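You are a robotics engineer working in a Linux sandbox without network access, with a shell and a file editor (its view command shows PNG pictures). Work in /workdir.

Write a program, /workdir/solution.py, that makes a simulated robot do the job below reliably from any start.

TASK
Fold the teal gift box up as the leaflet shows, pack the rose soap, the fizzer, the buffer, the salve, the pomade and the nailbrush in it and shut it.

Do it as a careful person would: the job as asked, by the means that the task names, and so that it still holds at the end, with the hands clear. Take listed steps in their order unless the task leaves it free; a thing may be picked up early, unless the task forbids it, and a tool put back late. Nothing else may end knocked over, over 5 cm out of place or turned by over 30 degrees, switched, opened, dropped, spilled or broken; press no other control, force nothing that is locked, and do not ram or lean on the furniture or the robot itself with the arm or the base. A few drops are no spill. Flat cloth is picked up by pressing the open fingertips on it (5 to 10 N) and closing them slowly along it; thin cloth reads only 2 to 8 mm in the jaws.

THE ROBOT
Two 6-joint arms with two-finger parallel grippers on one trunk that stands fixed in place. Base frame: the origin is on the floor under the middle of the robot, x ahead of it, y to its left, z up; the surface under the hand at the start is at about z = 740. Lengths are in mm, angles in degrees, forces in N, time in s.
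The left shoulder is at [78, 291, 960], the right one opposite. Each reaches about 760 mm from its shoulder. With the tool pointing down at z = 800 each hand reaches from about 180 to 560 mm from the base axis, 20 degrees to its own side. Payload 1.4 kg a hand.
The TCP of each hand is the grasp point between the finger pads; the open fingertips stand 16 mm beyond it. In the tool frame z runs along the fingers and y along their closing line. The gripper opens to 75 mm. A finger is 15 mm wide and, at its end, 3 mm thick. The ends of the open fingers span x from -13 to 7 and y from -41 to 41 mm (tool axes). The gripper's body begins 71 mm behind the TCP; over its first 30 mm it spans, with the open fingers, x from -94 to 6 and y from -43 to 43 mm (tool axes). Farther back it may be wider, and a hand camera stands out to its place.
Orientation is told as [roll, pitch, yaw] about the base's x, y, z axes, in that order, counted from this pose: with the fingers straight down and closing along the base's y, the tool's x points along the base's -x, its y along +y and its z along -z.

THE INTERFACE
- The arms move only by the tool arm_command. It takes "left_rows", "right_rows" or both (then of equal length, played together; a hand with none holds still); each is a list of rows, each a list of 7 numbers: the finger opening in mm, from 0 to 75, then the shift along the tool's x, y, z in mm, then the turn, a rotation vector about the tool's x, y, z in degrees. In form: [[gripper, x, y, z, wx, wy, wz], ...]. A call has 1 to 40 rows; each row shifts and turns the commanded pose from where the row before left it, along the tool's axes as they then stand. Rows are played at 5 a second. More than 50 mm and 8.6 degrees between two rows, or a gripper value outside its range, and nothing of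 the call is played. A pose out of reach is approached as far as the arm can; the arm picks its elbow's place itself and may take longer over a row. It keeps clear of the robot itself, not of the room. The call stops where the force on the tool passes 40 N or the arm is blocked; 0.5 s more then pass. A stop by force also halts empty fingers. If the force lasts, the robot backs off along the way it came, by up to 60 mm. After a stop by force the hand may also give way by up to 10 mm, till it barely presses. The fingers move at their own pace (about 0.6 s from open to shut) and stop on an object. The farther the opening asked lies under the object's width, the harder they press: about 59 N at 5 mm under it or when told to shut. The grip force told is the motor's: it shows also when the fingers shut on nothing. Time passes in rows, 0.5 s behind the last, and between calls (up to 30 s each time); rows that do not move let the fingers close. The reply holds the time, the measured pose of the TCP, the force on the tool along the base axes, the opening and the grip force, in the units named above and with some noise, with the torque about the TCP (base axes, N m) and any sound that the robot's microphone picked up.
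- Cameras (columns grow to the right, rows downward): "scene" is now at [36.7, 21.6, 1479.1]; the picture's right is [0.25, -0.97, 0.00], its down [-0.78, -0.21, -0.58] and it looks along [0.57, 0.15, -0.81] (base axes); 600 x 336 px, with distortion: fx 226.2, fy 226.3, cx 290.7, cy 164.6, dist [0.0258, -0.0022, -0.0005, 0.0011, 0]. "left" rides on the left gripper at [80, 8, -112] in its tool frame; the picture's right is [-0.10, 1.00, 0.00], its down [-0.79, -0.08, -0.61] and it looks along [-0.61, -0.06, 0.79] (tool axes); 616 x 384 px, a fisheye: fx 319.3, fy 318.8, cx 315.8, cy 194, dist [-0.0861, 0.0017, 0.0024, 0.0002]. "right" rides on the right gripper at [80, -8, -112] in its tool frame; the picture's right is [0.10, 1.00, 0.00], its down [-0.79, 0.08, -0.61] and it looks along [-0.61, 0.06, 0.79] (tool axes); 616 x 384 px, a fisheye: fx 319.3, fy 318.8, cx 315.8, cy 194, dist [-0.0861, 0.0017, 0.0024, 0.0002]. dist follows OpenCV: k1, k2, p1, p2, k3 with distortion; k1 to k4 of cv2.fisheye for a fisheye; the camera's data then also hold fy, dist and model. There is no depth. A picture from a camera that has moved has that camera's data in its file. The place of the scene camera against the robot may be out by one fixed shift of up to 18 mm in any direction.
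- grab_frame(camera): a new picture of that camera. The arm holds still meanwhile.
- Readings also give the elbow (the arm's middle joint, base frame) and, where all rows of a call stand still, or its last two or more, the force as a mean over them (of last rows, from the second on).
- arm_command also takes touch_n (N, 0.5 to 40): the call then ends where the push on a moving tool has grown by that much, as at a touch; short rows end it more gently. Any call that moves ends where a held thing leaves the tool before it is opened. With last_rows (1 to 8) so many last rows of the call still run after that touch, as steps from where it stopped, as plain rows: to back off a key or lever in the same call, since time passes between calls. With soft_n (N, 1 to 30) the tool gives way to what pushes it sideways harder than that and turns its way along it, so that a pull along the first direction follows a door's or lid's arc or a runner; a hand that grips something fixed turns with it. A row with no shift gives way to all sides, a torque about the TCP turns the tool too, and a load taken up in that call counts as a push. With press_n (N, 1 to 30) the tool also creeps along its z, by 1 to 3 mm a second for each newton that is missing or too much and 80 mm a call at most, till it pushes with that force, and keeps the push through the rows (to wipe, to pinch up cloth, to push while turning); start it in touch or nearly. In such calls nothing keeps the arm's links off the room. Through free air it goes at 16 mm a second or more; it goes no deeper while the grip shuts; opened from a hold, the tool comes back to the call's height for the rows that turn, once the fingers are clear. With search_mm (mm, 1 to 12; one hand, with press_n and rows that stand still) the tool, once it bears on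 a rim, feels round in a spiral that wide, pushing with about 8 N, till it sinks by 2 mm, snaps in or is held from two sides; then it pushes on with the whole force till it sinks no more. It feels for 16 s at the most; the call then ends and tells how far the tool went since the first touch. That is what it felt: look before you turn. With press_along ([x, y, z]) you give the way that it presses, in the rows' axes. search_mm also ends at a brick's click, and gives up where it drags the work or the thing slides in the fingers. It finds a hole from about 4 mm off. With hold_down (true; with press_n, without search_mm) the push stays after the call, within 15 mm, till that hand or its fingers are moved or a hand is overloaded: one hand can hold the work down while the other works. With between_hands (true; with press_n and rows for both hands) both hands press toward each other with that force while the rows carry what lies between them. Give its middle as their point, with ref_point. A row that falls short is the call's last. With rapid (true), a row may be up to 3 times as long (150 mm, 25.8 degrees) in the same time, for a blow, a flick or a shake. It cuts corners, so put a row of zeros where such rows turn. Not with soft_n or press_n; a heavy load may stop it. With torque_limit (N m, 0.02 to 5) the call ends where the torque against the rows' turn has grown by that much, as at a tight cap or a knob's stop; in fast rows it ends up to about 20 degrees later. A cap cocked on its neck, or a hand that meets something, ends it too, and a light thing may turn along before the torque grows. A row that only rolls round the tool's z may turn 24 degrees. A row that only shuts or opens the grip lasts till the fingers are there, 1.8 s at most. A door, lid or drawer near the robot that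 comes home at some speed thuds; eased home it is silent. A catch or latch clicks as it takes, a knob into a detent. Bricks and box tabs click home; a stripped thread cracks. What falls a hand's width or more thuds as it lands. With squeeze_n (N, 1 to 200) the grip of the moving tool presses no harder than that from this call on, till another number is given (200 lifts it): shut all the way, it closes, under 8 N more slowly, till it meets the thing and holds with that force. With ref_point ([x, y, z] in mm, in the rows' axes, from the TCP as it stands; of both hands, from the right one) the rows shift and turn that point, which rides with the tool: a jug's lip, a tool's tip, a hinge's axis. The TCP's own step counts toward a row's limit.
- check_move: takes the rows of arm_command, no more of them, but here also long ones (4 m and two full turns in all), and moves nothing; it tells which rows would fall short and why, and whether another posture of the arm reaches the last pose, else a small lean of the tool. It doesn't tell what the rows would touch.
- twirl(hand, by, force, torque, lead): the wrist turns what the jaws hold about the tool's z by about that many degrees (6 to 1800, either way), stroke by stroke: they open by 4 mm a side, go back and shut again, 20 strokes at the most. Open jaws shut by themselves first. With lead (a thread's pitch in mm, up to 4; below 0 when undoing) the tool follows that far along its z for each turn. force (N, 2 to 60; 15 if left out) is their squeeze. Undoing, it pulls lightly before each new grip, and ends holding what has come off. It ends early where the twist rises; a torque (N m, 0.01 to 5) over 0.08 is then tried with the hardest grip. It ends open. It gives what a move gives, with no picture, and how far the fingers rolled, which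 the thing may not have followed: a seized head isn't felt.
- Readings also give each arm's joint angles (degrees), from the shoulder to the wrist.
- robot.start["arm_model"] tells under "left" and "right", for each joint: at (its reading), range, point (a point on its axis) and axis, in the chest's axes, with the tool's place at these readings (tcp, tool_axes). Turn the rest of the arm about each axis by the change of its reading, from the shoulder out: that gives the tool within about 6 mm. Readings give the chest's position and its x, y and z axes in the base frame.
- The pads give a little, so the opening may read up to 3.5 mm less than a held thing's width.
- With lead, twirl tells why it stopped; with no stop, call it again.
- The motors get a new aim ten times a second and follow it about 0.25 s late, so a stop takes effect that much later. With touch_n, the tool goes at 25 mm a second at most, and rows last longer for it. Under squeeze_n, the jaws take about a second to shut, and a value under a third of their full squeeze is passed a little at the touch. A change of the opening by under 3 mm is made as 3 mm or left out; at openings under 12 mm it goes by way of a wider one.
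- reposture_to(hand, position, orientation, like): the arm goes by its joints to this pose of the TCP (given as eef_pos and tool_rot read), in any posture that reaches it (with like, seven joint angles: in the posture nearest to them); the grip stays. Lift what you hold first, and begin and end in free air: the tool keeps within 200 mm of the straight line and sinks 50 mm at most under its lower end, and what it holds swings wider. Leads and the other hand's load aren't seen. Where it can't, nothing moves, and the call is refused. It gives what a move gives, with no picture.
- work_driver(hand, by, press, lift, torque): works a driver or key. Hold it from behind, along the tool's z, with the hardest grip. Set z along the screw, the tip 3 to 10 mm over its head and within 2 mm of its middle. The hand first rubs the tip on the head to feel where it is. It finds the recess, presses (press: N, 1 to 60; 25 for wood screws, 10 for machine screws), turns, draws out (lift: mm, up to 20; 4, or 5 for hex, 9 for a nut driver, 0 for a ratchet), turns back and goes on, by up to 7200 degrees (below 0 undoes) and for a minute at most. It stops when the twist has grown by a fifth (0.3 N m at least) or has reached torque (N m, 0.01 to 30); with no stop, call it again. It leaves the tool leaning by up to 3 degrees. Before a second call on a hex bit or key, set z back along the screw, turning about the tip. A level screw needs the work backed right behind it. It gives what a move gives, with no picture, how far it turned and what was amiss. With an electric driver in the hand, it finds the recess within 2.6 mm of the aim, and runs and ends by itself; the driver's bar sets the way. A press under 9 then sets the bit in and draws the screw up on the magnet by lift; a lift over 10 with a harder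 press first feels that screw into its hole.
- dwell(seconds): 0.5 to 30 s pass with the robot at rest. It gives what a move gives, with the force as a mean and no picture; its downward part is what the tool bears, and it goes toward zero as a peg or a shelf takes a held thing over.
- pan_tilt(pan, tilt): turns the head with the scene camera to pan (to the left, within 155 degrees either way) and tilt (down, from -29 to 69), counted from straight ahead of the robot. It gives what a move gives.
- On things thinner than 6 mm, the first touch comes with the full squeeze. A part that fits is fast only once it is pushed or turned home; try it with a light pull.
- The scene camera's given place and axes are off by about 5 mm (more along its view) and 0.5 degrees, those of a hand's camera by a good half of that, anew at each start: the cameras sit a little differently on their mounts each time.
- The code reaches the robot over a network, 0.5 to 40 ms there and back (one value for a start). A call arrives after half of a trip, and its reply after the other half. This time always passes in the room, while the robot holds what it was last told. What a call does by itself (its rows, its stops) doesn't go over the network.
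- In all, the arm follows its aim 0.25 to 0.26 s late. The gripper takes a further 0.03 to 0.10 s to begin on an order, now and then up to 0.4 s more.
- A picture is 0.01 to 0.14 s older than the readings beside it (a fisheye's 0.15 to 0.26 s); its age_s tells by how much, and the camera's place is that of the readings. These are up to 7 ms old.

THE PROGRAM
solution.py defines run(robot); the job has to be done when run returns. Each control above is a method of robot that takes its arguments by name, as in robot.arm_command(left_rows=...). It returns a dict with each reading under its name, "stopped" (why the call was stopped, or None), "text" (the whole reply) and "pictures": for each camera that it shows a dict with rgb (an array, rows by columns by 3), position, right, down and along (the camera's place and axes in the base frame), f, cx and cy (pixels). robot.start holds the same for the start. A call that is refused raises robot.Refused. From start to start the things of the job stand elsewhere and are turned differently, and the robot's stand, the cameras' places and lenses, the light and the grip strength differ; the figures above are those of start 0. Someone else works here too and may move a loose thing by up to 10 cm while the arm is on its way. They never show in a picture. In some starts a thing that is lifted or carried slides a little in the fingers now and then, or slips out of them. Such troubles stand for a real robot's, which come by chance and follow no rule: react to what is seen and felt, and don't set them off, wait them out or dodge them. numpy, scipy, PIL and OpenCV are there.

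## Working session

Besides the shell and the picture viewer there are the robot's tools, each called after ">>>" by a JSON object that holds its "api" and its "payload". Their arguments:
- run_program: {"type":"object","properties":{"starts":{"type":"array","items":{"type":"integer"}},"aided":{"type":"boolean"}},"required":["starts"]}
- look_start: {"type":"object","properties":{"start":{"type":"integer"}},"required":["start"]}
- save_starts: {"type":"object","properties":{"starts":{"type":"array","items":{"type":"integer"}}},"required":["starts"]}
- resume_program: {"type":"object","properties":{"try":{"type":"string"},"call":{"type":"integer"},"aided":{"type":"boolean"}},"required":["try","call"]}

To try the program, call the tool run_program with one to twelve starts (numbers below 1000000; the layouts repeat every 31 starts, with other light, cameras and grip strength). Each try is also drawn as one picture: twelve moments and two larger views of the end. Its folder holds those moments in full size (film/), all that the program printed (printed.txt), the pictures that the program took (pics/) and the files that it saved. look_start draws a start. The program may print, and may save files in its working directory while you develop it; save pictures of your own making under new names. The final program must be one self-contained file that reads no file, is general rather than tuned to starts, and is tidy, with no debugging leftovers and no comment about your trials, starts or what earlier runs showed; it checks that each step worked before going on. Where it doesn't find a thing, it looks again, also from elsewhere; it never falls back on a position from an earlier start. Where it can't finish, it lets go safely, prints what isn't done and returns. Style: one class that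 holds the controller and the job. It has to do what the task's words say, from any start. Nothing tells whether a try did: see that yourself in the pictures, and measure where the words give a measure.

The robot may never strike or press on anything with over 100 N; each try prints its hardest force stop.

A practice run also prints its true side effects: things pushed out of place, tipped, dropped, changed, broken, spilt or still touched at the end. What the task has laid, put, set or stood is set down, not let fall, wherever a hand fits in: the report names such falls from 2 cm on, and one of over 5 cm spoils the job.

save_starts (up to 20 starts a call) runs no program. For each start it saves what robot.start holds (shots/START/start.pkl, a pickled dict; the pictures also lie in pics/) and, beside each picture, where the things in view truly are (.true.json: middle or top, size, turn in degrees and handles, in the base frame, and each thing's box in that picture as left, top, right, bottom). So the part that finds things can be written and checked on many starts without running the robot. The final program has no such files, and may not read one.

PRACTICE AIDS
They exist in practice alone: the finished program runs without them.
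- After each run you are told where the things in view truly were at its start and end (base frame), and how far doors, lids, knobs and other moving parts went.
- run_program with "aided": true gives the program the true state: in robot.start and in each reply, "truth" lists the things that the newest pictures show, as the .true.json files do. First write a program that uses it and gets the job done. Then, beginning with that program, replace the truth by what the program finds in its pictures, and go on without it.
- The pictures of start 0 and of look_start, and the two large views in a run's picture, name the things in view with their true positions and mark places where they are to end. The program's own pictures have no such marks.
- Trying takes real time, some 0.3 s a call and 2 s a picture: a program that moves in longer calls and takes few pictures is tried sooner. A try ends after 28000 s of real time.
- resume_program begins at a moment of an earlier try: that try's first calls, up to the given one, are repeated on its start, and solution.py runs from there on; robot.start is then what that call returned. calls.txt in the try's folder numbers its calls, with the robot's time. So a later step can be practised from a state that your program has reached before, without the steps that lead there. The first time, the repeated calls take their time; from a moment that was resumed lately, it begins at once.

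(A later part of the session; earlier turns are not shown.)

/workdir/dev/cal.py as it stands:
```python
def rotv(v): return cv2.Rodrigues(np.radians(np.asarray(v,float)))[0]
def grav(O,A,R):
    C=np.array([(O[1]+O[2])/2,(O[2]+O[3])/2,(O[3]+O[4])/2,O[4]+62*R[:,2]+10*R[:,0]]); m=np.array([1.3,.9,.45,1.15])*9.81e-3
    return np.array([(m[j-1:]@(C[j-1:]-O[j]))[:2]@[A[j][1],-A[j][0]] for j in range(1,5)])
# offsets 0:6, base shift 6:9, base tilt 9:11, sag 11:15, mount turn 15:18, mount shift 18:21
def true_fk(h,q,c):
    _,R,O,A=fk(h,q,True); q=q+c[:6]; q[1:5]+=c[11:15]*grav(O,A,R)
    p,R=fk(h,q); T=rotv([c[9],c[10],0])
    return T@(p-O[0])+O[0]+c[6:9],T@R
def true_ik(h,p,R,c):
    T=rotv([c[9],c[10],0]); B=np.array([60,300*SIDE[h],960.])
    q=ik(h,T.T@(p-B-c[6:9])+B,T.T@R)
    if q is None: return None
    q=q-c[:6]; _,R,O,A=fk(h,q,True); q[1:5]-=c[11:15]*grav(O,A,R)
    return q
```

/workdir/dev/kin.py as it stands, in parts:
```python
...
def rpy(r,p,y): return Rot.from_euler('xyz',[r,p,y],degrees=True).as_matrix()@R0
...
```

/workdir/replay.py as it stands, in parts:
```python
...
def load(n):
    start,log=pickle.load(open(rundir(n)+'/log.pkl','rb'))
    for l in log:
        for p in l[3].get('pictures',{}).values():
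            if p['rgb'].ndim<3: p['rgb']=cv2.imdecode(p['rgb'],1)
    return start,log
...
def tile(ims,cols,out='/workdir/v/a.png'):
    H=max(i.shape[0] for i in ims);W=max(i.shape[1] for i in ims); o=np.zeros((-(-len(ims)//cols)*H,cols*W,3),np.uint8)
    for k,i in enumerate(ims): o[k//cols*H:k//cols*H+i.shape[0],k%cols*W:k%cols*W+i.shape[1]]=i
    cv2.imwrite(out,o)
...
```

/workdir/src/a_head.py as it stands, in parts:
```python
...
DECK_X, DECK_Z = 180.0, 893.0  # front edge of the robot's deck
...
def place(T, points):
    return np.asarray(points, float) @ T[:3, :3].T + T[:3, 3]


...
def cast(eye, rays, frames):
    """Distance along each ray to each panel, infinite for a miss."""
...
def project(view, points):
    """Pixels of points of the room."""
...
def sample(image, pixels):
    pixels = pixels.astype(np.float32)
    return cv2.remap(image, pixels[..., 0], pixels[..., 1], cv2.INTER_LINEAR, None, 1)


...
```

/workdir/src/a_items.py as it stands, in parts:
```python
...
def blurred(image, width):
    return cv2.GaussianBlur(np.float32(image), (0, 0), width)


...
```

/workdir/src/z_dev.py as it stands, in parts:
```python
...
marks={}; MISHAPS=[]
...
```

```bash
cd /workdir && cat src/c_sight.py | sed -n 1,135p; sed -n '/def bring_lid_over/,$p' src/e_tray.py
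```

```text
    # ------------------------------------------------------------------- sight

    def snap(self, camera):
        """Take a picture and give it the camera's calibrated place."""
        self.wait()
        picture = self.heed(self.robot.grab_frame(camera=camera))["pictures"][camera]
        rgb = np.asarray(picture["rgb"], np.float32)
        r, g, b = cv2.split(cv2.GaussianBlur(rgb, (0, 0), 0.7))
        u, _, v = np.linalg.svd(np.column_stack([picture[k] for k in ("right", "down", "along")]))
        view = SimpleNamespace(
            camera=camera,
            rgb=rgb,
            teal=np.clip((np.minimum(g, b) - r - 0.3 * abs(g - b)) / (g + b + 10) / 0.22, 0, 1),
            focal=np.array([picture["f"], picture.get("fy", picture["f"])]),
            centre=np.array([picture["cx"], picture["cy"]]),
            distortion=np.array(picture.get("dist", [0.0] * 5), float),
            fisheye=picture.get("model") == "fisheye",
            mount=frame(u @ v, picture["position"]),
            arms=np.vstack([self.spheres(hand) for hand in SIDE]),
        )
        if camera in SIDE:
            view.joints = self.joints(camera)
            p, R = forward_kinematics(camera, view.joints)[:2]
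            view.mount = np.linalg.inv(frame(R, p)) @ view.mount
        T = self.camera_frame(view)
        view.axes, view.eye = T[:3, :3], T[:3, 3]
        return view

    def camera_frame(self, view, cal=None):
        if view.camera == "scene":
            return self.head @ view.mount
        cal = self.arms[view.camera].cal if cal is None else cal
        p, R, _ = true_pose(view.camera, view.joints, cal)
        return frame(R, p) @ view.mount @ frame(turn(cal[15:18]), cal[18:21])

    @staticmethod
    def laid_flat(box):
        """The nearest pose in which the box's floor lies on the table."""
        x = unit(box[:3, 0] * [1, 1, 0])
        y = np.cross(EZ, x) * np.sign(np.linalg.det(box))
        return frame(np.column_stack([x, y, EZ]), [*box[:2, 3], TABLE])

    def box_guesses(self, view, yaws, shapes):
        """Poses and shapes in which the box covers the largest teal patch, the best first."""
        labels = cv2.connectedComponents(np.uint8(view.teal > 0.5))[1]
        pixels = np.argwhere(np.ones(labels.shape)[::4, ::4]) * 4
        rays = sight_lines(view, pixels[:, ::-1])
        spots = at_height(view, rays, TABLE)
        near = (abs(spots[:, :2] - [420, 0]) < [330, 520]).all(1) & unhidden(view, rays)
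        rays, spots, labels = rays[near], spots[near], labels[tuple(pixels[near].T)]
        if not labels.any():
            return []
        patch = labels == np.bincount(labels)[1:].argmax() + 1
        guesses = []
        for yaw, angles in product(yaws, shapes):
            box = frame(turn(yaw * EZ) @ self.box[:3, :3], spots[patch].mean(0))
            for _ in range(3):
                covered = np.isfinite(cast(view.eye, rays, panel_frames(box, angles))).any(0)
                if covered.any():
                    box[:3, 3] += spots[patch].mean(0) - spots[covered].mean(0)
            guesses.append(((covered != patch).sum(), box, angles))
        return [guess[1:] for guess in sorted(guesses, key=lambda guess: guess[0])]

    @staticmethod
    def scan_creases(view, fit, pivot, spread, names):
        """Improve a fit by trying every angle for some of the creases.

        Folding a side wall right over bends its ears backward, so these are tried with it.
        """
        steep = [name for name in names if fit.angles[name] > 70]
        most = {name: 0 for name in EARS if PANELS[name].parent in steep}
        most.update(dict.fromkeys(names, 120))
        for name in sorted(most, key=CREASES.index):
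            shut = {"back wall": 92, "lid": min(181 - fit.angles["back wall"], 97)}
            support = {}
            for angle in np.arange(shut.get(name, most[name]), -33 if name in EARS else -2, -4.0):
                frames = panel_frames(fit.box, {**fit.angles, name: angle})
                points, away, _, clear = outline(view, frames)
                found = find_edges(view, points, away, clear, 4)[1] if clear.any() else clear
                support[angle] = (found - 0.4) @ clear
            for angle in sorted(support, key=support.get)[-2:]:
                angles = {**fit.angles, name: angle}
                other = fit_box(view, fit.box, angles, pivot, spread, (6, 4, 3))
                if other.support > fit.support + 0.04 * abs(other.angles[name] - fit.angles[name]):
                    fit = other
        return fit

    def find_box(self, yaws=range(-40, 41, 10), changed=()):
        """With both arms out of the way, find the box in the scene camera's picture."""
        self.park(*SIDE)
        shapes = [self.angles]
        if "back wall" in changed:
            changed = [name for name in changed if name != "flap"]  # it is edge on from here
            for back, lid in product((0, 32, 52, 70, 88), (0, 25, 50, 70, 90)):
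                shapes.append({**self.angles, "back wall": back, "lid": lid})
        doubt = 1.0 if np.allclose(self.head, np.eye(4)) else 0.01
        loose = 0.1 + 10.0 * np.isin(CREASES, changed)
        spread = np.r_[20, 20, doubt * np.array([12, 0.5, 0.5]), 8, loose]
        for pan, tilt in ((0, 62), (15, 52), (-15, 52)):
            self.heed(self.robot.pan_tilt(pan=pan, tilt=tilt))
            view = self.snap("scene")
            guesses = (self.box, self.angles), *self.box_guesses(view, yaws, shapes)[:5]
            fits = [
                fit_box(view, box, angles, box[:3, 3], spread, (10, 6, 4, 2, 2))
                for box, angles in guesses
            ]
            fit = max(fits, key=lambda fit: fit.support)
            fit = self.scan_creases(view, fit, fit.box[:3, 3], spread, changed)
            if fit.quality > 0.7:
                self.box, self.angles = self.laid_flat(fit.box), {**fit.angles, **self.locked}
                self.head = self.box @ np.linalg.inv(fit.box) @ self.head
                return
        raise RuntimeError("the box cannot be found")

    def refit(self, view, tip, changed):
        """Fit the box to a close view, in which some creases may be far from their last angles."""
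        loose = [0.3 + 0.03 * abs(self.angles[n]) * (n not in self.locked) for n in CREASES]
        loose += 15.0 * np.isin(CREASES, list(changed))
        loose += 6.0 * np.array([n in EARS and PANELS[n].parent in changed for n in CREASES])
        spread = np.r_[8, 8, 2.5, 0.4, 0.4, 3, loose]
        fit = fit_box(view, self.box, self.angles, tip, spread, (30, 16, 8, 4, 3))
        return self.scan_creases(view, fit, tip, spread, changed)

    def look(self, hand, *changed, least=0.6):
        """Measure the box from a hand's camera; changed are creases that were just worked."""
        self.worked.update(changed)
        self.feel_command(hand)
        view, tip = self.snap(hand), self.pose(hand)[0]
        fit = self.refit(view, tip, changed)
        if fit.quality < 0.8 and self.worked != set(changed):
            wider = self.refit(view, tip, self.worked)
            fit = wider if wider.quality > 0.85 else fit
        if fit.quality < least:
            raise RuntimeError("the box is not where it was")
        self.arms[hand].box, self.box = fit.box, self.laid_flat(fit.box)
    def bring_lid_over(self):
        """Push the lid most of the way over, with the other hand on the rim to steady the box.

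        The back wall has to be up before the wings come down; so a lid that has a set from an
        earlier fold is pushed near its crease at first.
        """
        front, hand = self.front_hand, self.lid_hand
        self.hover(front, *self.rolled(-85, 85, 50, -6), opening=0.0)
        self.look(front)
        self.reach(front, *self.rolled(-79, 60, 50, -6), step=8.0)
        self.settle(front, 2.0)
        self.reach(front, *self.rolled(-79, 52, 50, -6), push=-5 * EZ, step=1.5)
        self.reach(front, *self.rolled(-79, 52, 50, -6), push=2 * EY - 18 * EZ, step=4.0)
        if self.angles["lid"] < 20:
            distances, start = (135, 132, 126, 120, 115, 110), self.outside("lid", 195, 20)
        else:
            distances, start = (15, 10, 10, 20, 50, 105), self.outside("lid", 70, 45)
        self.hover(hand, *self.rolled(*start, -68), opening=0.0)
        self.reach(hand, *self.rolled(*self.outside("lid", distances[0] + 10, 15), -68))
        for distance, back, lid, roll, force in zip(
            distances,
            np.maximum([54, 72, 90, 91, 91, 91], self.angles["back wall"]),
            np.maximum([0, 5, 15, 32, 48, 64], self.angles["lid"]),
            (-68, -64, -58, -48, -40, -35),
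            (0, 1, 1, 1, 1.5, 2),
        ):
            y, z = self.outside("lid", distance, 1, back_wall=back, lid=lid)
            push = turn((back + lid) * EX) @ EZ * force * 170 / (distance + 50)
            self.reach(hand, *self.rolled(y, z, roll), push=push, step=5.0)
            if np.linalg.norm(self.in_box(hand)[1:] - [y, z]) > 14:
                raise RuntimeError("the lid catches on something")
        self.move(front, push=0 * EZ)
        self.add_reach(front, *self.rolled(-85, 62, 55), step=4.0)
        self.add_reach(front, *self.rolled(-120, 75, 55), step=8.0)
        self.add_reach(front, *self.rolled(-125, 125, 35))
        self.reach(front, *self.rolled(-125, 130, 35, x=-45.0), opening=75.0)
        self.angles.update({"back wall": 90.0, "lid": 64.0})
        self.look(front, "lid", "flap", least=0.45)
        if not 17 < self.lid_gape() < 34 or self.angles["flap"] < 30:
            raise RuntimeError("the lid does not come over")

    def add_fork(self, lid, flap, slope, force, above=0.0):
        """Queue a move of the front hand with one finger on the lid and the other on its flap."""
        y, z = self.outside("flap", 20, 1, back_wall=90, lid=lid, flap=flap)
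        gap = (20 * sin(flap) - 2.5 * cos(flap) + CARD) / sin(slope)
        push = force * np.array([0, sin(lid), -cos(lid)]) - min(force, 0.5) * EZ
        pose = self.rolled(y, z + above, slope + lid - 90, -gap)
        self.add_reach(self.front_hand, *pose, opening=gap, push=push, step=4.0)

    def tuck_flap(self):
        """Bend the flap in against a finger behind the box, and lower it behind the front wall.

        The flap is left springy, because it is its pressure on that wall that keeps the lid shut.
        """
        front, back = self.front_hand, self.lid_hand
        lid, flap = 90 - self.lid_gape(), self.angles["flap"]
        self.grip(front, 32.0, 60.0)
        self.add_reach(front, *self.rolled(-120, 125, 35))
        self.add_fork(lid, flap, 42, 0, above=18.0)
        self.play()
        self.settle(front)
        self.add_fork(67, flap, 42, 0.5)
        self.play()
        self.lift(back, 125)
        self.add_reach(back, *self.rolled(105, 80, -50))
        self.add_reach(back, *self.rolled(100, 42, -55), step=8.0)
        self.reach(back, *self.rolled(86, 42, -55), step=3.0)
        above, height = 0.0, self.outside("flap", 20, back_wall=90, lid=71, flap=100)[1]
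        for force in np.arange(1.0, 12.0, 0.7):
            self.add_fork(70, min(62 + 14 * force, 106), min(40 + 4 * force, 52), force, above)
            self.move(back, push=-force * self.box[:3, 1], step=0.5)
            _, y, z = self.in_box(front)
            above += 0.6 * (height - z)
            if force > 3 and np.hypot(self.in_box(back)[1] - 2.7 - y, z - 50.5) < 152 + force / 3:
                self.add_fork(78, 106, 52, force, above / 2)
                self.play()
                if self.in_box(front)[2] < 66:
                    break
        else:
            raise RuntimeError("the flap does not go in")
        self.add_line(back, push=0 * EY, step=1.5)
        for roll, gap in ((30, 30), (18, 31), (8, 33), (8, 50)):
            self.add_reach(front, *self.rolled(-50, 76, roll, gap), opening=gap, push=-EZ, step=5.0)
        self.press_lid()
        self.reach(back, *self.rolled(125, 75, -50))

    def press_lid(self):
        hand = self.front_hand
        self.reach(hand, *self.rolled(-52, 51, 8, 50), push=-2 * EZ, step=3.0)
        self.insist(hand, 8.0)
        self.lift(hand, 110)
        self.angles.update({"back wall": 88.0, "lid": 92.0, "flap": 88.0})

    def lid_gape(self):
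        """By how many degrees the lid is open."""
        return 180.0 - self.angles["back wall"] - self.angles["lid"]

    def shut(self):
        self.worked |= {"back wall", "lid"}
        if self.lid_gape() > 14:
            self.slide_tray("lid")
            self.square_rim()
            self.bring_lid_over()
            self.tuck_flap()
        self.park(self.lid_hand)
        for _ in range(3):
            self.hover(self.front_hand, *self.rolled(-52, 110, 8, 50), opening=50.0)
            self.wait(3.0)
            self.look(self.front_hand, "lid")
            if self.lid_gape() < 2.5:
                return self.park(self.front_hand)
            if self.lid_gape() > 14:
                break
            self.press_lid()
        raise RuntimeError("the lid does not stay shut")
```

```bash
cd /workdir && sed -n '/== shut/,$p' runs/094_start195/trace.txt | cut -c1-200 | head -48; cat vl.py
```

```text
== shut 1178 . 1179 take_tray r at 2 -74 91 e 2 4 -2 F -0 0 -1 g33/32 f0 
 look 1181 r q0.91 
 . 1182 take_tray r at 1 -74 31 e 1 4 -2 F -0 0 -2 g33/32 f0 
 . 1183 take_tray r at -1 -79 29 e -1 -1 -4 F -0 -0 0 g33/32 f0 
 . 1184 take_tray r at 3 -76 33 e 3 2 -0 F 0 -0 2 g33/32 f0 
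 . 1185 take_tray r at 4 -76 33 e 4 2 0 F 0 0 1 g33/32 f0 
 . 1186 grip r at 4 -76 33 e 4 2 0 F 0 0 1 g9/0 f29 
 . 1187 take_tray r at 4 -71 33 e 4 7 0 F 0 -1 -2 g9/0 f29 
 look 1189 r q0.98 
 . 1190 leave_tray r at 2 -77 33 e 4 7 0 F 0 -1 0 g9/0 f29 
 . 1191 grip r at 1 -75 33 e 3 8 -0 F 0 -1 0 g30/30 f0 
 . 1192 leave_tray r at 0 -82 88 e 3 2 -2 F 0 -1 2 g30/30 f0 
 . 1194 square_rim r at 3 -76 79 e 3 2 -1 F -0 0 -1 g1/0 f0 
 look 1196 r q0.88 
 . 1197 square_rim r at 1 -75 58 e 1 3 -2 F -0 1 -2 g1/0 f0 
 . 1198 square_rim r at -1 -78 57 e -1 -0 -3 F -0 -0 1 g1/0 f0 
 . 1199 square_rim r at -1 -78 58 e -1 -0 -2 F 0 -1 4 g1/0 f0 
 . 1200 square_rim r at 1 -78 60 e 1 0 0 F 0 -1 4 g1/0 f0 
 . 1201 square_rim r at 3 -76 55 e 3 1 5 F -0 1 -9 g1/0 f0 
 . 1202 square_rim r at 2 -76 55 e 3 2 5 F 0 1 -19 g1/0 f0 
 . 1203 square_rim r at 2 -74 54 e 2 3 4 F 0 0 -25 g1/0 f0 
 . 1204 square_rim r at -1 -76 49 e -1 1 -1 F -0 0 -29 g1/0 f0 
 . 1205 square_rim r at -2 -76 48 e -1 2 -2 F -0 -0 -32 g1/0 f0 
 . 1206 square_rim r at 3 -75 80 e 3 3 -0 F 0 -1 3 g1/0 f0 
 . 1207 bring_lid_over r at 0 -83 84 e 0 0 -3 F 0 -1 1 g1/0 f0 
 look 1209 r q0.55 
Could not shut: the box is not where it was

 MISHAP 1209 the box is not where it was [('shut', 1691), ('bring_lid_over', 1597), ('look', 2127), ('look', 1022)]
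 . 1210 release l at -188 512 255 e 0 -0 -0 F -0 0 -0 g74/75 f0 
 . 1211 release l at -189 509 275 e 1 -0 -2 F -0 -0 4 g74/75 f0 
 . 1212 release r at 0 -82 84 e 0 1 -0 F -0 -0 0 g1/0 f0 
 . 1213 release r at 3 -104 101 e 3 2 -2 F -0 -2 2 g1/0 f0 
 F434,-72/0 . 1218 square_rim r at 2 -75 78 e 2 3 -2 F -0 0 0 g1/0 f0 
 look 1220 r q0.82 
 . 1221 square_rim r at 1 -75 58 e 1 2 -2 F -0 1 -2 g1/0 f0 
 . 1222 square_rim r at 0 -78 57 e 0 -1 -3 F -0 -0 0 g1/0 f0 
 . 1223 square_rim r at -3 -78 57 e -3 -0 -3 F -0 -0 2 g1/0 f0 
 . 1224 square_rim r at 2 -77 61 e 2 0 1 F 0 -1 3 g1/0 f0 
 . 1225 square_rim r at 4 -77 54 e 4 0 4 F -0 1 -9 g1/0 f0 
 . 1226 square_rim r at 3 -77 54 e 4 0 4 F -0 0 -19 g1/0 f0 
 . 1227 square_rim r at 3 -76 54 e 3 1 4 F 0 0 -26 g1/0 f0 
 . 1228 square_rim r at 0 -77 50 e 1 0 0 F 0 -0 -30 g1/0 f0 
 . 1229 square_rim r at -1 -77 48 e -1 0 -2 F 0 -0 -33 g1/0 f0 
 . 1230 square_rim r at 2 -77 80 e 3 1 -1 F 0 -1 3 g1/0 f0 
 . 1231 bring_lid_over r at 1 -82 84 e 1 1 -3 F 1 -1 1 g1/0 f0 
 look 1233 r q0.56 
Could not shut: the box is not where it was
"""vl.py run call[,call..] [scale]: redo looks offline and draw them"""
from replay import *
run_=sys.argv[1]; ims=[]
M=pickle.load(open(rundir(run_)+'/marks.pkl','rb'))
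for c in sys.argv[2].split(','):
    c,*ch=c.split(':'); c=int(c); ch=[x.replace('_',' ') for x in ch]
    r=Replay(run_); d=BoxPacker(r); st=pickle.loads(M.get(str(c-2)) or M[str(c-4)]); st.pop('n'); restore(d,st)
    d.feel_command=lambda h:0; v=view_at(d,r,c); r.seek(c-1)
    try: d.look(v.camera,*ch)
    except RuntimeError as e: print(e)
    print(c,'q%.2f'%d.fit.quality,{k:round(a) for k,a in d.fit.angles.items() if abs(a)>2})
    ims.append(draw(v,d.fit.box,d.fit.angles,sc=float(sys.argv[3]) if len(sys.argv)>3 else 1.2))
tile(ims,min(2,len(ims)))
```

```bash
cd /workdir && python3 vl.py 094_start195 1196,1209 1.4; sed -n '/^def outline/,$p' src/a_head.py; sed -n 135,142p src/c_sight.py
```

```text
1196 q0.89 {'front wall': 90, 'rim': 89, 'inner wall': 90, 'back wall': 31, 'flap': 60, 'near wall': 90, 'near front ear': 90, 'near back ear': 91, 'near wing': 92, 'far wall': 90, 'far front ear': 90, 'far back ear': 91, 'far wing': 92}
1209 q0.60 {'front wall': 90, 'rim': 90, 'inner wall': 90, 'back wall': 34, 'lid': -5, 'flap': 58, 'near wall': 89, 'near front ear': 90, 'near back ear': 89, 'near wing': 91, 'far wall': 90, 'far front ear': 90, 'far back ear': 89, 'far wing': 92}
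def outline(view, frames):
    """The points where teal should be seen to end, at the background or at a dark cut edge.

    Gives the points, the directions away from the teal, the panels they move with and
    whether the end is a clear one rather than a thin line between two teal faces.
    """
    T, middle = np.array(list(frames.values()))[EDGES.owners], card_points(frames)
    shown = unhidden(view, unit(middle - view.eye))
    shown[0] |= not shown.any()  # OpenCV takes no empty arrays
    T, middle, owners = T[shown], middle[shown], EDGES.owners[shown]
    side = np.einsum("nij,nj->ni", T[:, :3, :3], EDGES.normals[shown])
    rays, distances = unit(middle - view.eye), np.linalg.norm(middle - view.eye, axis=1)
    facing = (rays * T[:, :3, 2]).sum(1)
    face = -T[:, :3, 2] * np.sign(facing)[:, None] * CARD / 2
    away = unit(np.cross(np.cross(side, face), rays) + 1e-9)
    away *= np.sign((away * (side - face * ((rays * side).sum(1) < 0)[:, None])).sum(1))[:, None]
    cut = np.maximum(-2 * (away * face).sum(1), 0) / distances
    inside, brink, *behind = (
        cast(view.eye, unit(middle + face - view.eye) + away * gap[:, None], frames).min(0)
        for gap in (0 * cut - 0.022, 0 * cut - 0.008, cut + 0.003, cut + 0.014)
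    )
    seen, wide = np.min(behind, 0) > distances + 10, cut * view.focal[0] > 3.5
    lit = sample(view.rgb, project(view, middle + face - 2 * away)[None])[0].max(1) > DARK
    shaded = (face[:, 2] < 0.1) & (not view.fisheye)
    creased, alone = EDGES.creased[shown], np.isinf(behind).all(0)
    bare = np.isfinite(inside) & (np.minimum(inside, brink) > 0.85 * distances)
    first = seen & lit & ~shaded & bare & (alone | ~creased)
    second = seen & (wide | shaded) & np.isfinite(behind).all(0) & ~creased
    face[creased & (cut > 0)] *= -1
    return (
        np.vstack([(middle + face)[first], (middle - face)[second]]),
        np.vstack([away[first], -away[second]]),
        np.r_[owners[first], owners[second]],
        np.r_[(wide | alone)[first], wide[second]],
    )


def find_edges(view, points, away, free, reach):
    """Look across each expected edge for the real one.  Gives its pixel and if it was found."""
    pixels = project(view, points)
    across = unit(project(view, points + away) - pixels)
    steps = np.arange(-reach - 3, reach + 3.1, 0.5)
    lines = pixels[:, None] + across[:, None] * steps[:, None]
    tint, teal = sample(view.rgb, lines) @ [-1.0, 0.5, 0.5], sample(view.teal, lines) > 0.5
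    drop = tint[:, 4:-8] - tint[:, 8:-4]
    drop = np.where(free[:, None], drop, abs(drop))
    peak = (drop >= np.roll(drop, 1, 1)) & (drop >= np.roll(drop, -1, 1))
    contrast = np.minimum(drop / (abs(tint[:, :-12]) + 10), 0.6)
    ends = teal[:, :-12] & ~(teal[:, 12:] & free[:, None])
    score = contrast * (ends & peak & (contrast > 0.2))
    best = (score / (1 + (steps[6:-6] / reach) ** 2)).argmax(1)
    rows = np.arange(len(best))
    near = tint[rows[:, None], best[:, None] + np.arange(13)]
    slope = np.diff(near, axis=1) * (near[:, 8] - near[:, 4])[:, None]
    slope = np.maximum(slope - 0.4 * slope.max(1)[:, None], 0) + 1e-9
    offset = steps[best] + slope @ (np.arange(12) * 0.5 + 0.25) / slope.sum(1)
    return pixels + across * offset[:, None], score[rows, best] > 0


def fit_box(view, box, angles, pivot, spread, reaches):
    """Fit the box's pose and crease angles to its edges in one picture.

    spread is how far the guess may be out: three shifts, three turns about pivot, then the
    creases.  reaches are the search distances in pixels, from coarse to fine.
    """
    change = np.zeros(len(spread))
    fit = SimpleNamespace()
    for reach in (*reaches, None):
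        R = turn(change[3:6])
        fit.box = frame(R, pivot + change[:3] - R @ pivot) @ box
        fit.angles = {n: angles[n] + d for n, d in zip(CREASES, change[6:])}
        if reach is None:
            return fit
        frames = panel_frames(fit.box, fit.angles)
        points, away, owners, free = outline(view, frames)
        fit.quality = fit.support = 0.0
        if free.sum() < 25:
            return fit
        pixels, found = find_edges(view, points, away, free, reach)
        found &= free | (reach <= 4)
        if found.sum() < 20:
            return fit
        expected = free.sum()
        points, away, owners, free = points[found], away[found], owners[found], free[found]
        error = (sight_lines(view, pixels[found]) - unit(points - view.eye)) * away
        error = error.sum(1) * view.focal[0]
        gain = away * (view.focal[0] / np.linalg.norm(points - view.eye, axis=1))[:, None]
        J = [*gain.T, *np.radians(np.cross(points - pivot, gain)).T]
        for name, carried in zip(CREASES, EDGES.carried[owners].T):
            T = frames[name]
            arm = points - place(T, PANELS[name].crease)
            axis = np.cross(T[:3, :3] @ PANELS[name].outward, T[:3, 2])
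            J.append(np.radians(np.cross(arm, gain) @ axis) * carried)
        J = np.array(J).T
        step = np.zeros(len(spread))
        for scale in reach * np.array([1.0, 0.5, 0.25, 0.25]):
            weight = np.where(free, 1.0, 0.3) / (1 + ((error - J @ step) / scale) ** 2) ** 2
            fit.information = J.T @ (J * weight[:, None]) * (3 / reach)
            total = fit.information + np.diag(spread**-2.0)
            pull = J.T @ (weight * error) * (3 / reach) - change / spread**2
            step = np.linalg.solve(total, pull)
        change += step
        fit.quality = (free & (abs(error - J @ step) < 1.5)).sum() / expected
        fit.support = (fit.quality - 0.4) * expected


        self.arms[hand].box, self.box = fit.box, self.laid_flat(fit.box)
        self.angles = {**fit.angles, **self.locked}

    def viewpoints(self, hand, count):
        """Well spread postures from which a hand's camera sees much of the flat blank."""
        random = np.random.default_rng(1)
        postures = []
        for _ in range(1500):
```

View /workdir/v/a.png

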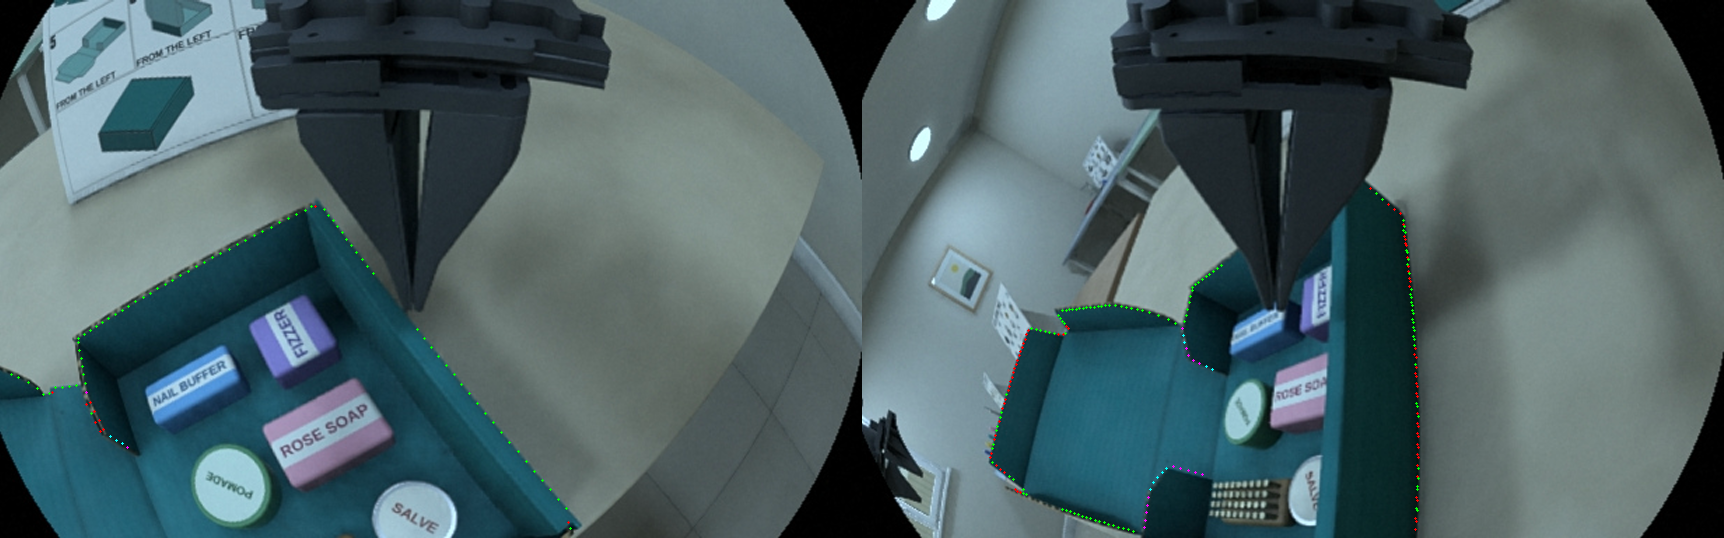

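```bash
cd /workdir && cat le.py; cat > cc.py <<'EOF'
"""colour cast of the hand cameras by the gripper's body, against the looks' quality"""
import glob,pickle,re,sys,cv2,numpy as np
rows=[]
for d in sorted(sum([glob.glob(f'runs/{p}*') for p in sys.argv[1:]],[])):
    start,log=pickle.load(open(d+'/log.pkl','rb')); tr=open(d+'/trace.txt').read()
    for h in('left','right'):
        P=[o['pictures'][h]['rgb'] for n,k,a,o in log if k=='grab_frame' and h in o['pictures']][::6]
        C=np.array([np.median(cv2.imdecode(p,1)[255:300,275:365].reshape(-1,3),0) for p in P]); k=(C[:,1]+C[:,2])/2/C[:,0]
        q=np.array([float(x) for x in re.findall(r'look \d+ %s q([\d.]+)'%h[0],tr)]+[1])
        m=re.search(r'bring_lid_over %s[^\n]*\n look \d+ . q([\d.]+)'%h[0],tr)
        rows.append((np.median(k),d[5:].replace('start',''),h[0],np.median(C,0).astype(int).tolist(),'sd%.2f'%k.std(),'q%.2f min%.2f'%(q.mean(),np.sort(q)[min(2,len(q)-1)]),m and m[1]))
rows.sort()
for r in rows[:4]+rows[4:-14:7]+rows[-14:]: print('%.2f'%r[0],*r[1:])
EOF
python3 cc.py 089 091 092 094
```

```text
"""le.py prefix...: looks that were off, or of low quality"""
import glob,re,sys
N=0
for pre in sys.argv[1:]:
  for d in sorted(glob.glob(f'runs/{pre}*')):
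    out=[]
    for m in re.finditer(r' look (\d+) (.) q([\d.]+)((?: [a-z ]+~-?\d+\(-?\d+\))*)',open(d+'/trace.txt').read()):
        A=re.findall(r' ([a-z ]+)~(-?\d+)\((-?\d+)\)',m[4]); N+=bool(A)
        if any(abs(int(a)-int(b))>7 for n,a,b in A if n!='back wall') or float(m[3])<.7: out.append(m[1]+' q'+m[3]+m[4])
    if out: print(d[5:],' | '.join(out))
print(N)
0.77 091_141 r [72, 63, 53] sd0.16 q0.96 min0.84 0.92
0.79 089_40 r [111, 125, 102] sd0.42 q0.94 min0.73 0.73
0.81 092_162 r [81, 109, 91] sd0.32 q0.97 min0.89 0.89
0.81 091_124 r [69, 82, 66] sd0.33 q0.96 min0.92 0.91
0.82 091_141 l [64, 48, 47] sd0.08 q0.95 min0.86 None
0.87 091_135 r [67, 76, 66] sd0.32 q0.97 min0.94 0.96
0.90 094_200 r [108, 102, 92] sd0.51 q0.97 min0.91 0.97
0.92 089_36 r [91, 98, 89] sd0.35 q0.96 min0.92 None
0.94 094_215 r [52, 91, 78] sd0.50 q0.97 min0.93 0.95
0.95 094_186 l [83, 80, 79] sd0.08 q0.97 min0.89 None
0.97 092_179 l [57, 65, 68] sd0.29 q0.97 min0.92 None
0.99 092_167 r [63, 104, 106] sd0.47 q0.97 min0.93 0.95
1.00 089_46 l [47, 49, 49] sd0.26 q0.96 min0.91 None
1.00 091_134 l [62, 96, 91] sd0.52 q0.96 min0.92 None
1.02 089_32 r [55, 105, 99] sd0.55 q0.97 min0.89 0.90
1.03 092_179 r [46, 80, 77] sd0.41 q0.96 min0.88 0.96
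1.04 091_154 l [67, 97, 95] sd0.23 q0.97 min0.92 None
1.04 094_199 l [45, 58, 58] sd0.57 q0.96 min0.91 None
1.04 089_46 r [48, 98, 93] sd0.52 q0.97 min0.92 0.95
1.04 094_199 r [35, 40, 40] sd0.53 q0.97 min0.92 0.97
1.04 094_203 r [68, 69, 73] sd0.08 q1.00 min1.00 None
1.05 094_213 r [49, 62, 66] sd0.57 q0.97 min0.89 0.94
1.05 091_147 l [60, 88, 92] sd0.51 q0.95 min0.91 None
1.09 094_203 l [42, 49, 53] sd0.53 q1.00 min1.00 None
1.10 091_147 r [56, 59, 64] sd0.36 q0.97 min0.90 0.92
1.10 094_191 l [55, 93, 100] sd0.54 q0.97 min0.93 0.98
1.11 089_90 l [57, 62, 64] sd0.07 q0.98 min1.00 None
1.21 089_34 r [51, 97, 95] sd0.58 q0.97 min0.91 0.88
1.38 094_195 r [29, 38, 43] sd0.21 q0.89 min0.53 0.55
1.42 092_175 r [41, 80, 77] sd0.52 q0.96 min0.91 0.91
```

```bash
cd /workdir && sed -i 's/np.median(cv2.imdecode(p,1)\[255:300,275:365\].reshape(-1,3),0)/cv2.imdecode(p,1)[350:378,270:360].reshape(-1,3).mean(0)/' cc.py && python3 cc.py 089 091 092 094
```

```text
0.85 089_40 r [39, 34, 31] sd0.03 q0.94 min0.73 0.73
0.86 091_134 r [36, 33, 31] sd0.03 q0.95 min0.80 0.78
0.87 089_53 r [21, 19, 17] sd0.05 q0.98 min0.94 None
0.89 091_141 r [28, 25, 24] sd0.02 q0.96 min0.84 0.92
0.90 091_124 r [35, 32, 31] sd0.05 q0.96 min0.92 0.91
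0.93 091_150 r [29, 27, 27] sd0.04 q0.97 min0.93 0.93
0.95 094_211 l [35, 34, 33] sd0.01 q0.97 min0.91 None
0.96 094_211 r [35, 34, 34] sd0.03 q0.97 min0.92 0.94
0.97 094_192 r [26, 25, 26] sd0.06 q0.97 min0.93 0.95
0.99 092_179 l [39, 38, 40] sd0.01 q0.97 min0.92 None
0.99 092_178 l [35, 34, 35] sd0.00 q0.96 min0.92 None
1.00 092_162 l [30, 30, 31] sd0.01 q0.96 min0.92 None
1.02 092_179 r [38, 39, 40] sd0.05 q0.96 min0.88 0.96
1.03 092_173 l [33, 32, 33] sd0.01 q0.96 min0.91 None
1.06 089_32 r [29, 30, 32] sd0.04 q0.97 min0.89 0.90
1.07 091_154 l [40, 41, 43] sd0.01 q0.97 min0.92 None
1.08 094_213 r [27, 29, 30] sd0.03 q0.97 min0.89 0.94
1.08 094_186 l [31, 32, 35] sd0.01 q0.97 min0.89 None
1.08 092_167 r [36, 38, 41] sd0.03 q0.97 min0.93 0.95
1.08 089_46 r [25, 27, 28] sd0.03 q0.97 min0.92 0.95
1.08 089_50 l [33, 34, 36] sd0.02 q0.97 min0.91 None
1.09 091_152 l [35, 36, 39] sd0.01 q0.97 min0.94 None
1.09 094_191 l [52, 54, 60] sd0.02 q0.97 min0.93 0.98
1.10 094_203 l [31, 33, 36] sd0.01 q1.00 min1.00 None
1.11 094_195 l [33, 35, 38] sd0.02 q0.97 min0.92 None
1.11 091_147 r [43, 45, 50] sd0.01 q0.97 min0.90 0.92
1.13 091_128 r [31, 34, 37] sd0.04 q0.96 min0.89 0.97
1.15 089_90 l [35, 39, 42] sd0.00 q0.98 min1.00 None
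1.16 094_186 r [29, 33, 36] sd0.04 q0.97 min0.88 0.94
1.41 094_195 r [22, 30, 34] sd0.02 q0.89 min0.53 0.55
```

```bash
cd /workdir && ls shots | wc -l; ls shots | sort -n | tr '\n' ' '; sed -n '/^def project/,/^def outline/p' src/a_head.py; cat > t29.py <<'EOF'
from replay import *
ims=[]
for n in ('094_start195','089_40','094_start186'):
    start,log=load(n)
    ims+=[np.uint8(start['pictures']['scene']['rgb'])[...,::-1],np.uint8(next(o for _,k,a,o in log if k=='grab_frame')['pictures']['scene']['rgb'])[...,::-1],np.uint8(start['pictures']['right']['rgb'])[...,::-1]]
tile(ims,3)
EOF
python3 t29.py
```

```text
40
0 1 2 3 4 5 6 7 8 9 10 11 12 13 14 15 16 17 18 19 20 21 22 23 24 25 26 27 28 29 30 31 32 33 34 35 36 37 38 39 def project(view, points):
    """Pixels of points of the room."""
    X = (np.asarray(points, float) - view.eye) @ view.axes
    k = view.distortion
    if view.fisheye:
        r = np.hypot(X[..., 0], X[..., 1]) + 1e-9
        t = np.minimum(np.arctan2(r, X[..., 2]), 1.5)
        flat = X[..., :2] * (t * np.polyval([*k[3::-1], 1], t * t) / r)[..., None]
    else:
        x, y = (X[..., i] / np.maximum(X[..., 2], 1) for i in (0, 1))
        r2 = np.minimum(x * x + y * y, 4)
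        gain = np.polyval([k[4], k[1], k[0], 1], r2) + 2 * (k[2] * y + k[3] * x)
        flat = np.stack([x * gain + k[3] * r2, y * gain + k[2] * r2], -1)
    return flat * view.focal + view.centre


def sight_lines(view, pixels):
    """Unit rays through pixels, in the room's axes."""
    pixels = np.asarray(pixels, float).reshape(-1, 1, 2)
    K = np.diag([*view.focal, 1.0])
    K[:2, 2] = view.centre
    if view.fisheye:
        flat = cv2.fisheye.undistortPoints(pixels, K, view.distortion[:4])
    else:
        flat = cv2.undistortPoints(pixels, K, view.distortion)
    return unit(np.column_stack([flat[:, 0], np.ones(len(flat))])) @ view.axes.T


def at_height(view, rays, z):
    return view.eye + rays * ((z - view.eye[2]) / np.minimum(rays[:, 2], -1e-3))[:, None]


def sample(image, pixels):
    pixels = pixels.astype(np.float32)
    return cv2.remap(image, pixels[..., 0], pixels[..., 1], cv2.INTER_LINEAR, None, 1)


def unhidden(view, rays):
    """Which rays lie in the picture and pass clear of the robot's arms and deck."""
    pixels = project(view, view.eye + 100 * rays)
    inside = ((pixels > 5) & (pixels < np.array(view.rgb.shape[1::-1]) - 6)).all(1)
    offsets = view.arms[:, :3] - view.eye
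    distances = np.linalg.norm(offsets, axis=1)
    outside = distances > view.arms[:, 3] + 15
    widths = (view.arms[outside, 3] + 2) / distances[outside] + 0.01
    hidden = (rays @ unit(offsets[outside]).T > np.sqrt(1 - widths**2)).any(1)
    if not view.fisheye:
        hidden |= at_height(view, rays, DECK_Z)[:, 0] < DECK_X
    return inside & ~hidden & (rays @ view.axes[:, 2] > 0.5)


def outline(view, frames):Traceback (most recent call last):
  File "/workdir/t29.py", line 4, in <module>
    start,log=load(n)
              ~~~~^^^
  File "/workdir/replay.py", line 7, in load
    start,log=pickle.load(open(rundir(n)+'/log.pkl','rb'))
                               ~~~~~~^^^
  File "/workdir/replay.py", line 5, in rundir
    def rundir(n): return sorted(glob.glob(f"/workdir/runs/{n}*"))[0]
                          ~~~~~~~~~~~~~~~~~~~~~~~~~~~~~~~~~~~~~~~~^^^
IndexError: list index out of range
```

View /workdir/v/a.png

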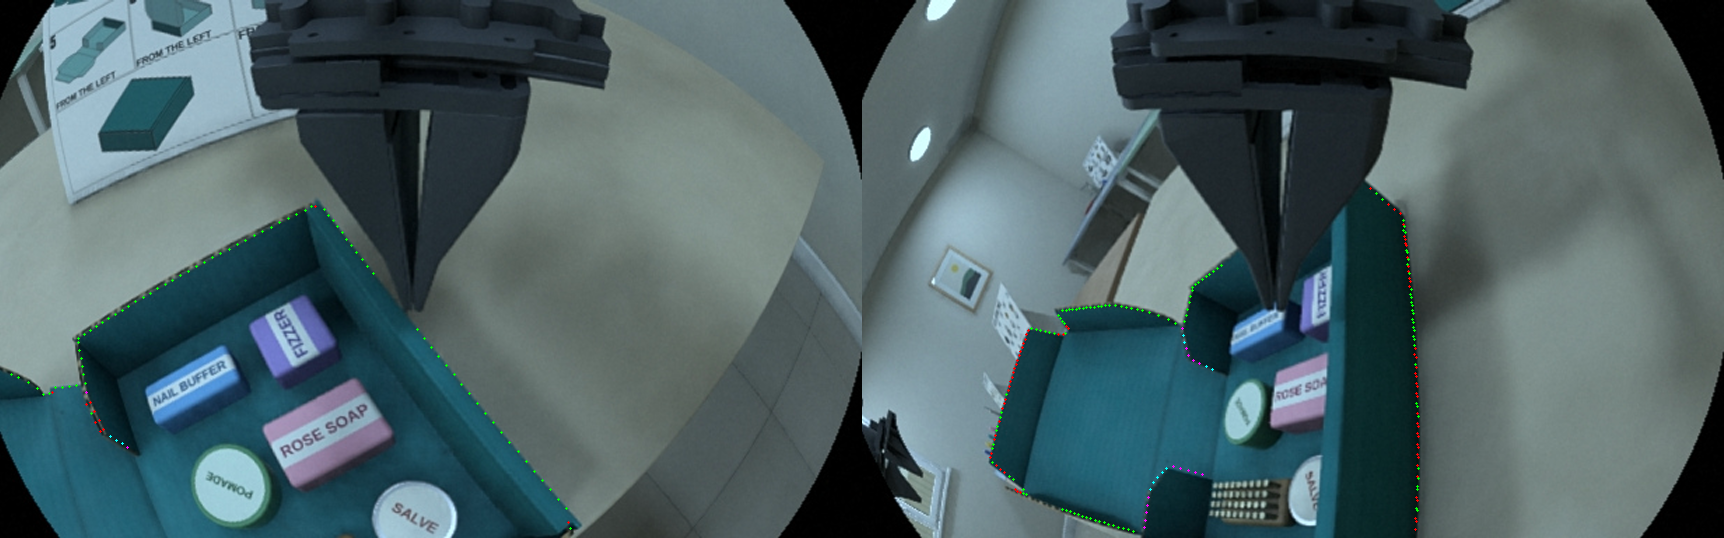

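```bash
cd /workdir && sed -i "s/'089_40'/'089_start40'/" t29.py && python3 t29.py
```

```text
(no output)
```

View /workdir/v/a.png

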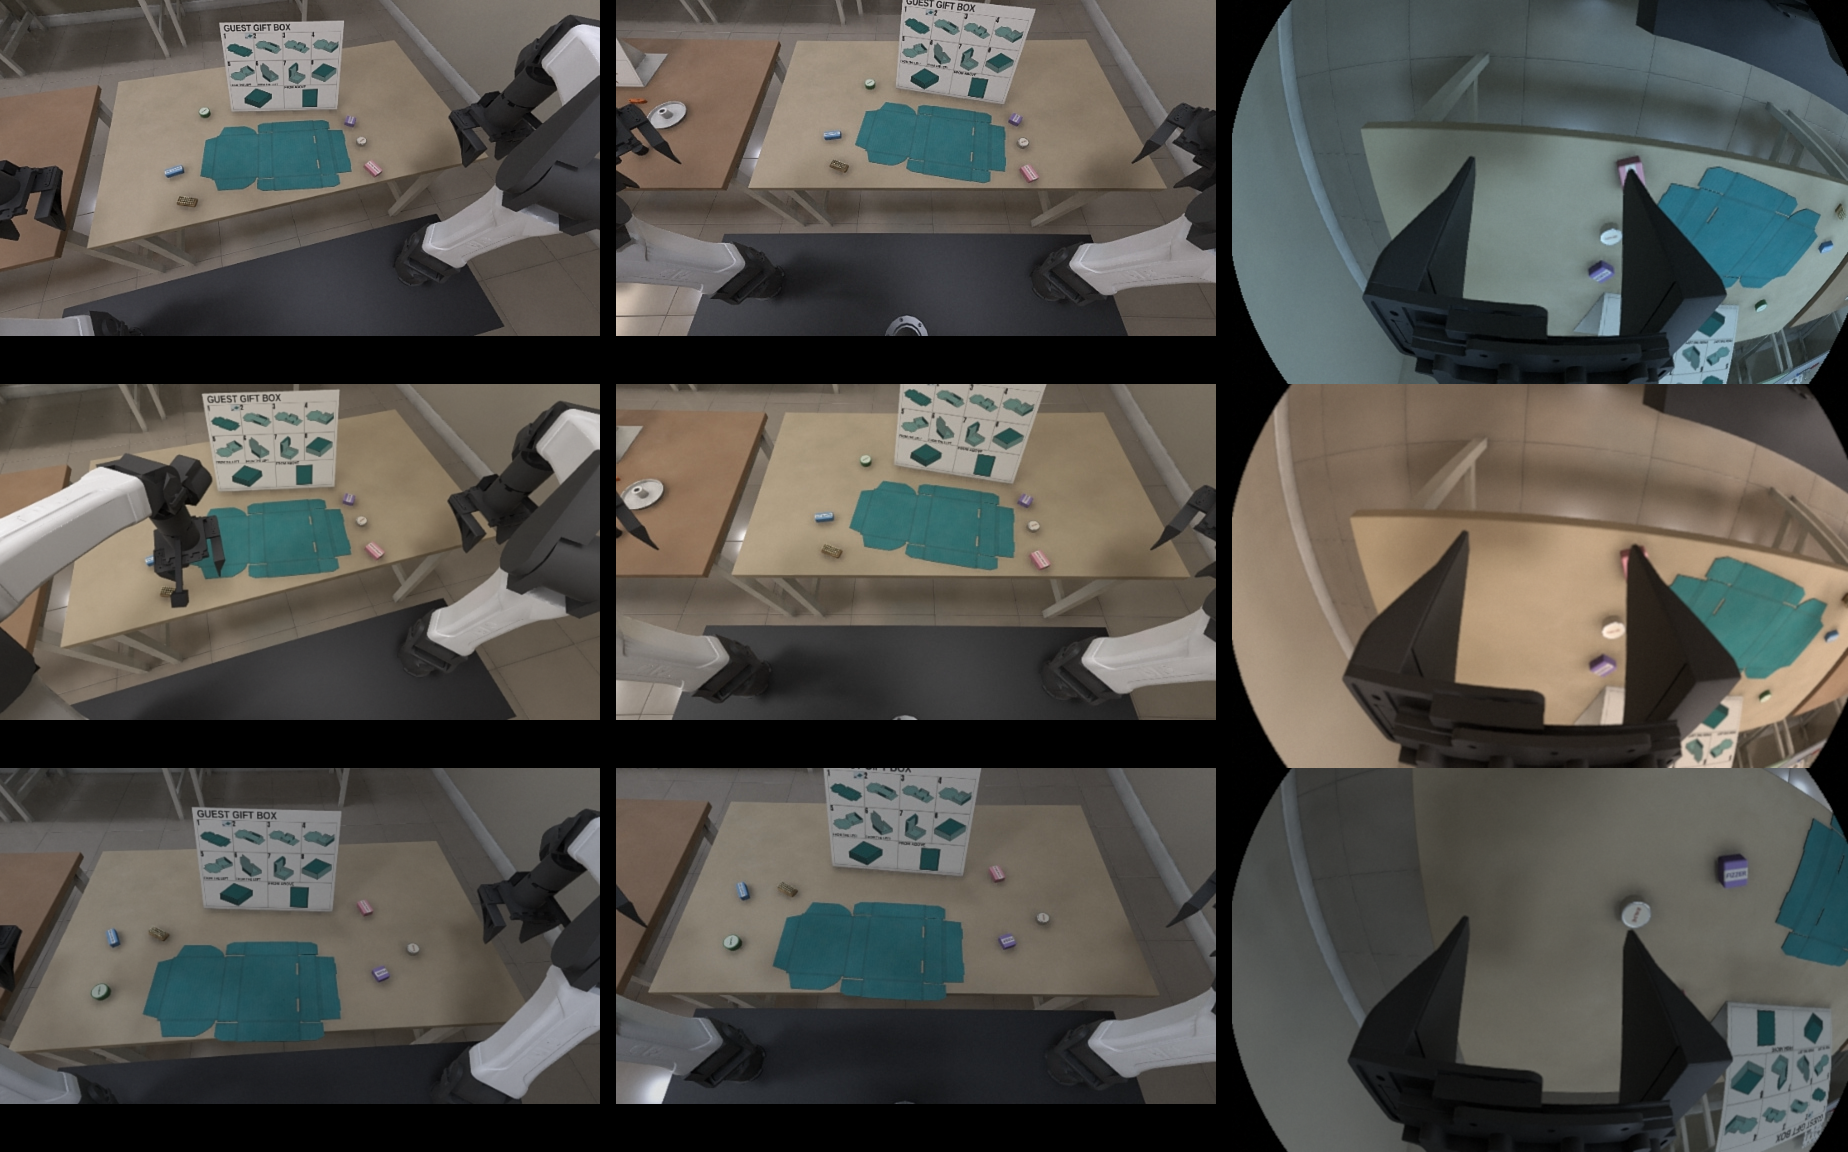

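```bash
cd /workdir && cat > t30.py <<'EOF'
from replay import *
import lib
def V(p,h):
    u,_,v=np.linalg.svd(np.column_stack([p[k] for k in("right","down","along")]))
    return SimpleNamespace(rgb=np.float32(p['rgb']),focal=np.array([p['f'],p.get('fy',p['f'])]),centre=np.array([p['cx'],p['cy']]),distortion=np.array(p['dist'],float),fisheye=p.get('model')=='fisheye',axes=u@v,eye=np.array(p['position']))
D={c:[] for c in('scene','hand')}
for d in sorted(glob.glob('runs/08[789]*')+glob.glob('runs/09[124]*')):
    start,log=pickle.load(open(d+'/log.pkl','rb')); st=pickle.loads(pickle.load(open(d+'/marks.pkl','rb'))['clear_table'])
    for c in('scene','left','right'):
        G=[];T=[]
        for o in [o for n,k,a,o in log if k=='grab_frame' and c in o['pictures'] and n<95][:8]:
            p=dict(o['pictures'][c]); p['rgb']=cv2.imdecode(p['rgb'],1); v=V(p,c); b=blurred(v.rgb,2)
            if c=='scene': P=np.array(list(product(range(60,141,20),range(-150,151,30),[DECK_Z])),float)
            else: P=np.array(o[c+'_eef_pos'])+np.array(list(product([6],range(-25,26,5),(-76,-72,-68))))@lib.rpy(*o[c+'_tool_rot']).T
            px=project(v,P); G.append(np.median(sample(b,px[None])[0],0))
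            Q=place(st['box'],[(x,y,0) for x in range(-60,100,20) for y in(-230,-250,370,390)]+[(x,y,0) for x in(175,185) for y in range(-150,300,30)]); q=project(v,Q)
            ok=(q>30).all(1)&(q<[570,300]).all(1); C=sample(b,q[None])[0][ok]; T+=list(C[C.min(1)>60])
        g=np.median(G,0); t=np.median(T,0)
        D['scene' if c=='scene' else 'hand'].append([*np.log(g[[0,2]]/g[1]),*np.log(t[[0,2]]/t[1]),g[1],t[1],*np.log(np.array(G)[:,[0,2]]/np.array(G)[:,1:2]).std(0)])
print(px.min(0),px.max(0))
np.set_printoptions(precision=3)
for c,A in D.items():
    A=np.array(A); print(c,'mean',A.mean(0),'\n sd',A.std(0),'\n min',A.min(0),'\n max',A.max(0))
    for i in(0,1): k=np.polyfit(A[:,i],A[:,2+i],1); print(' fit',k,'res',(np.polyval(k,A[:,i])-A[:,2+i]).std())
pickle.dump(D,open('/tmp/cast.pkl','wb')); A=np.array(D['hand']); print(A[A[:,0].argsort()][[0,1,2,-3,-2,-1]])
EOF
python3 t30.py
```

```text
Traceback (most recent call last):
  File "/workdir/t30.py", line 14, in <module>
    else: P=np.array(o[c+'_eef_pos'])+np.array(list(product([6],range(-25,26,5),(-76,-72,-68))))@lib.rpy(*o[c+'_tool_rot']).T
                     ~^^^^^^^^^^^^^^
KeyError: 'left_eef_pos'
```

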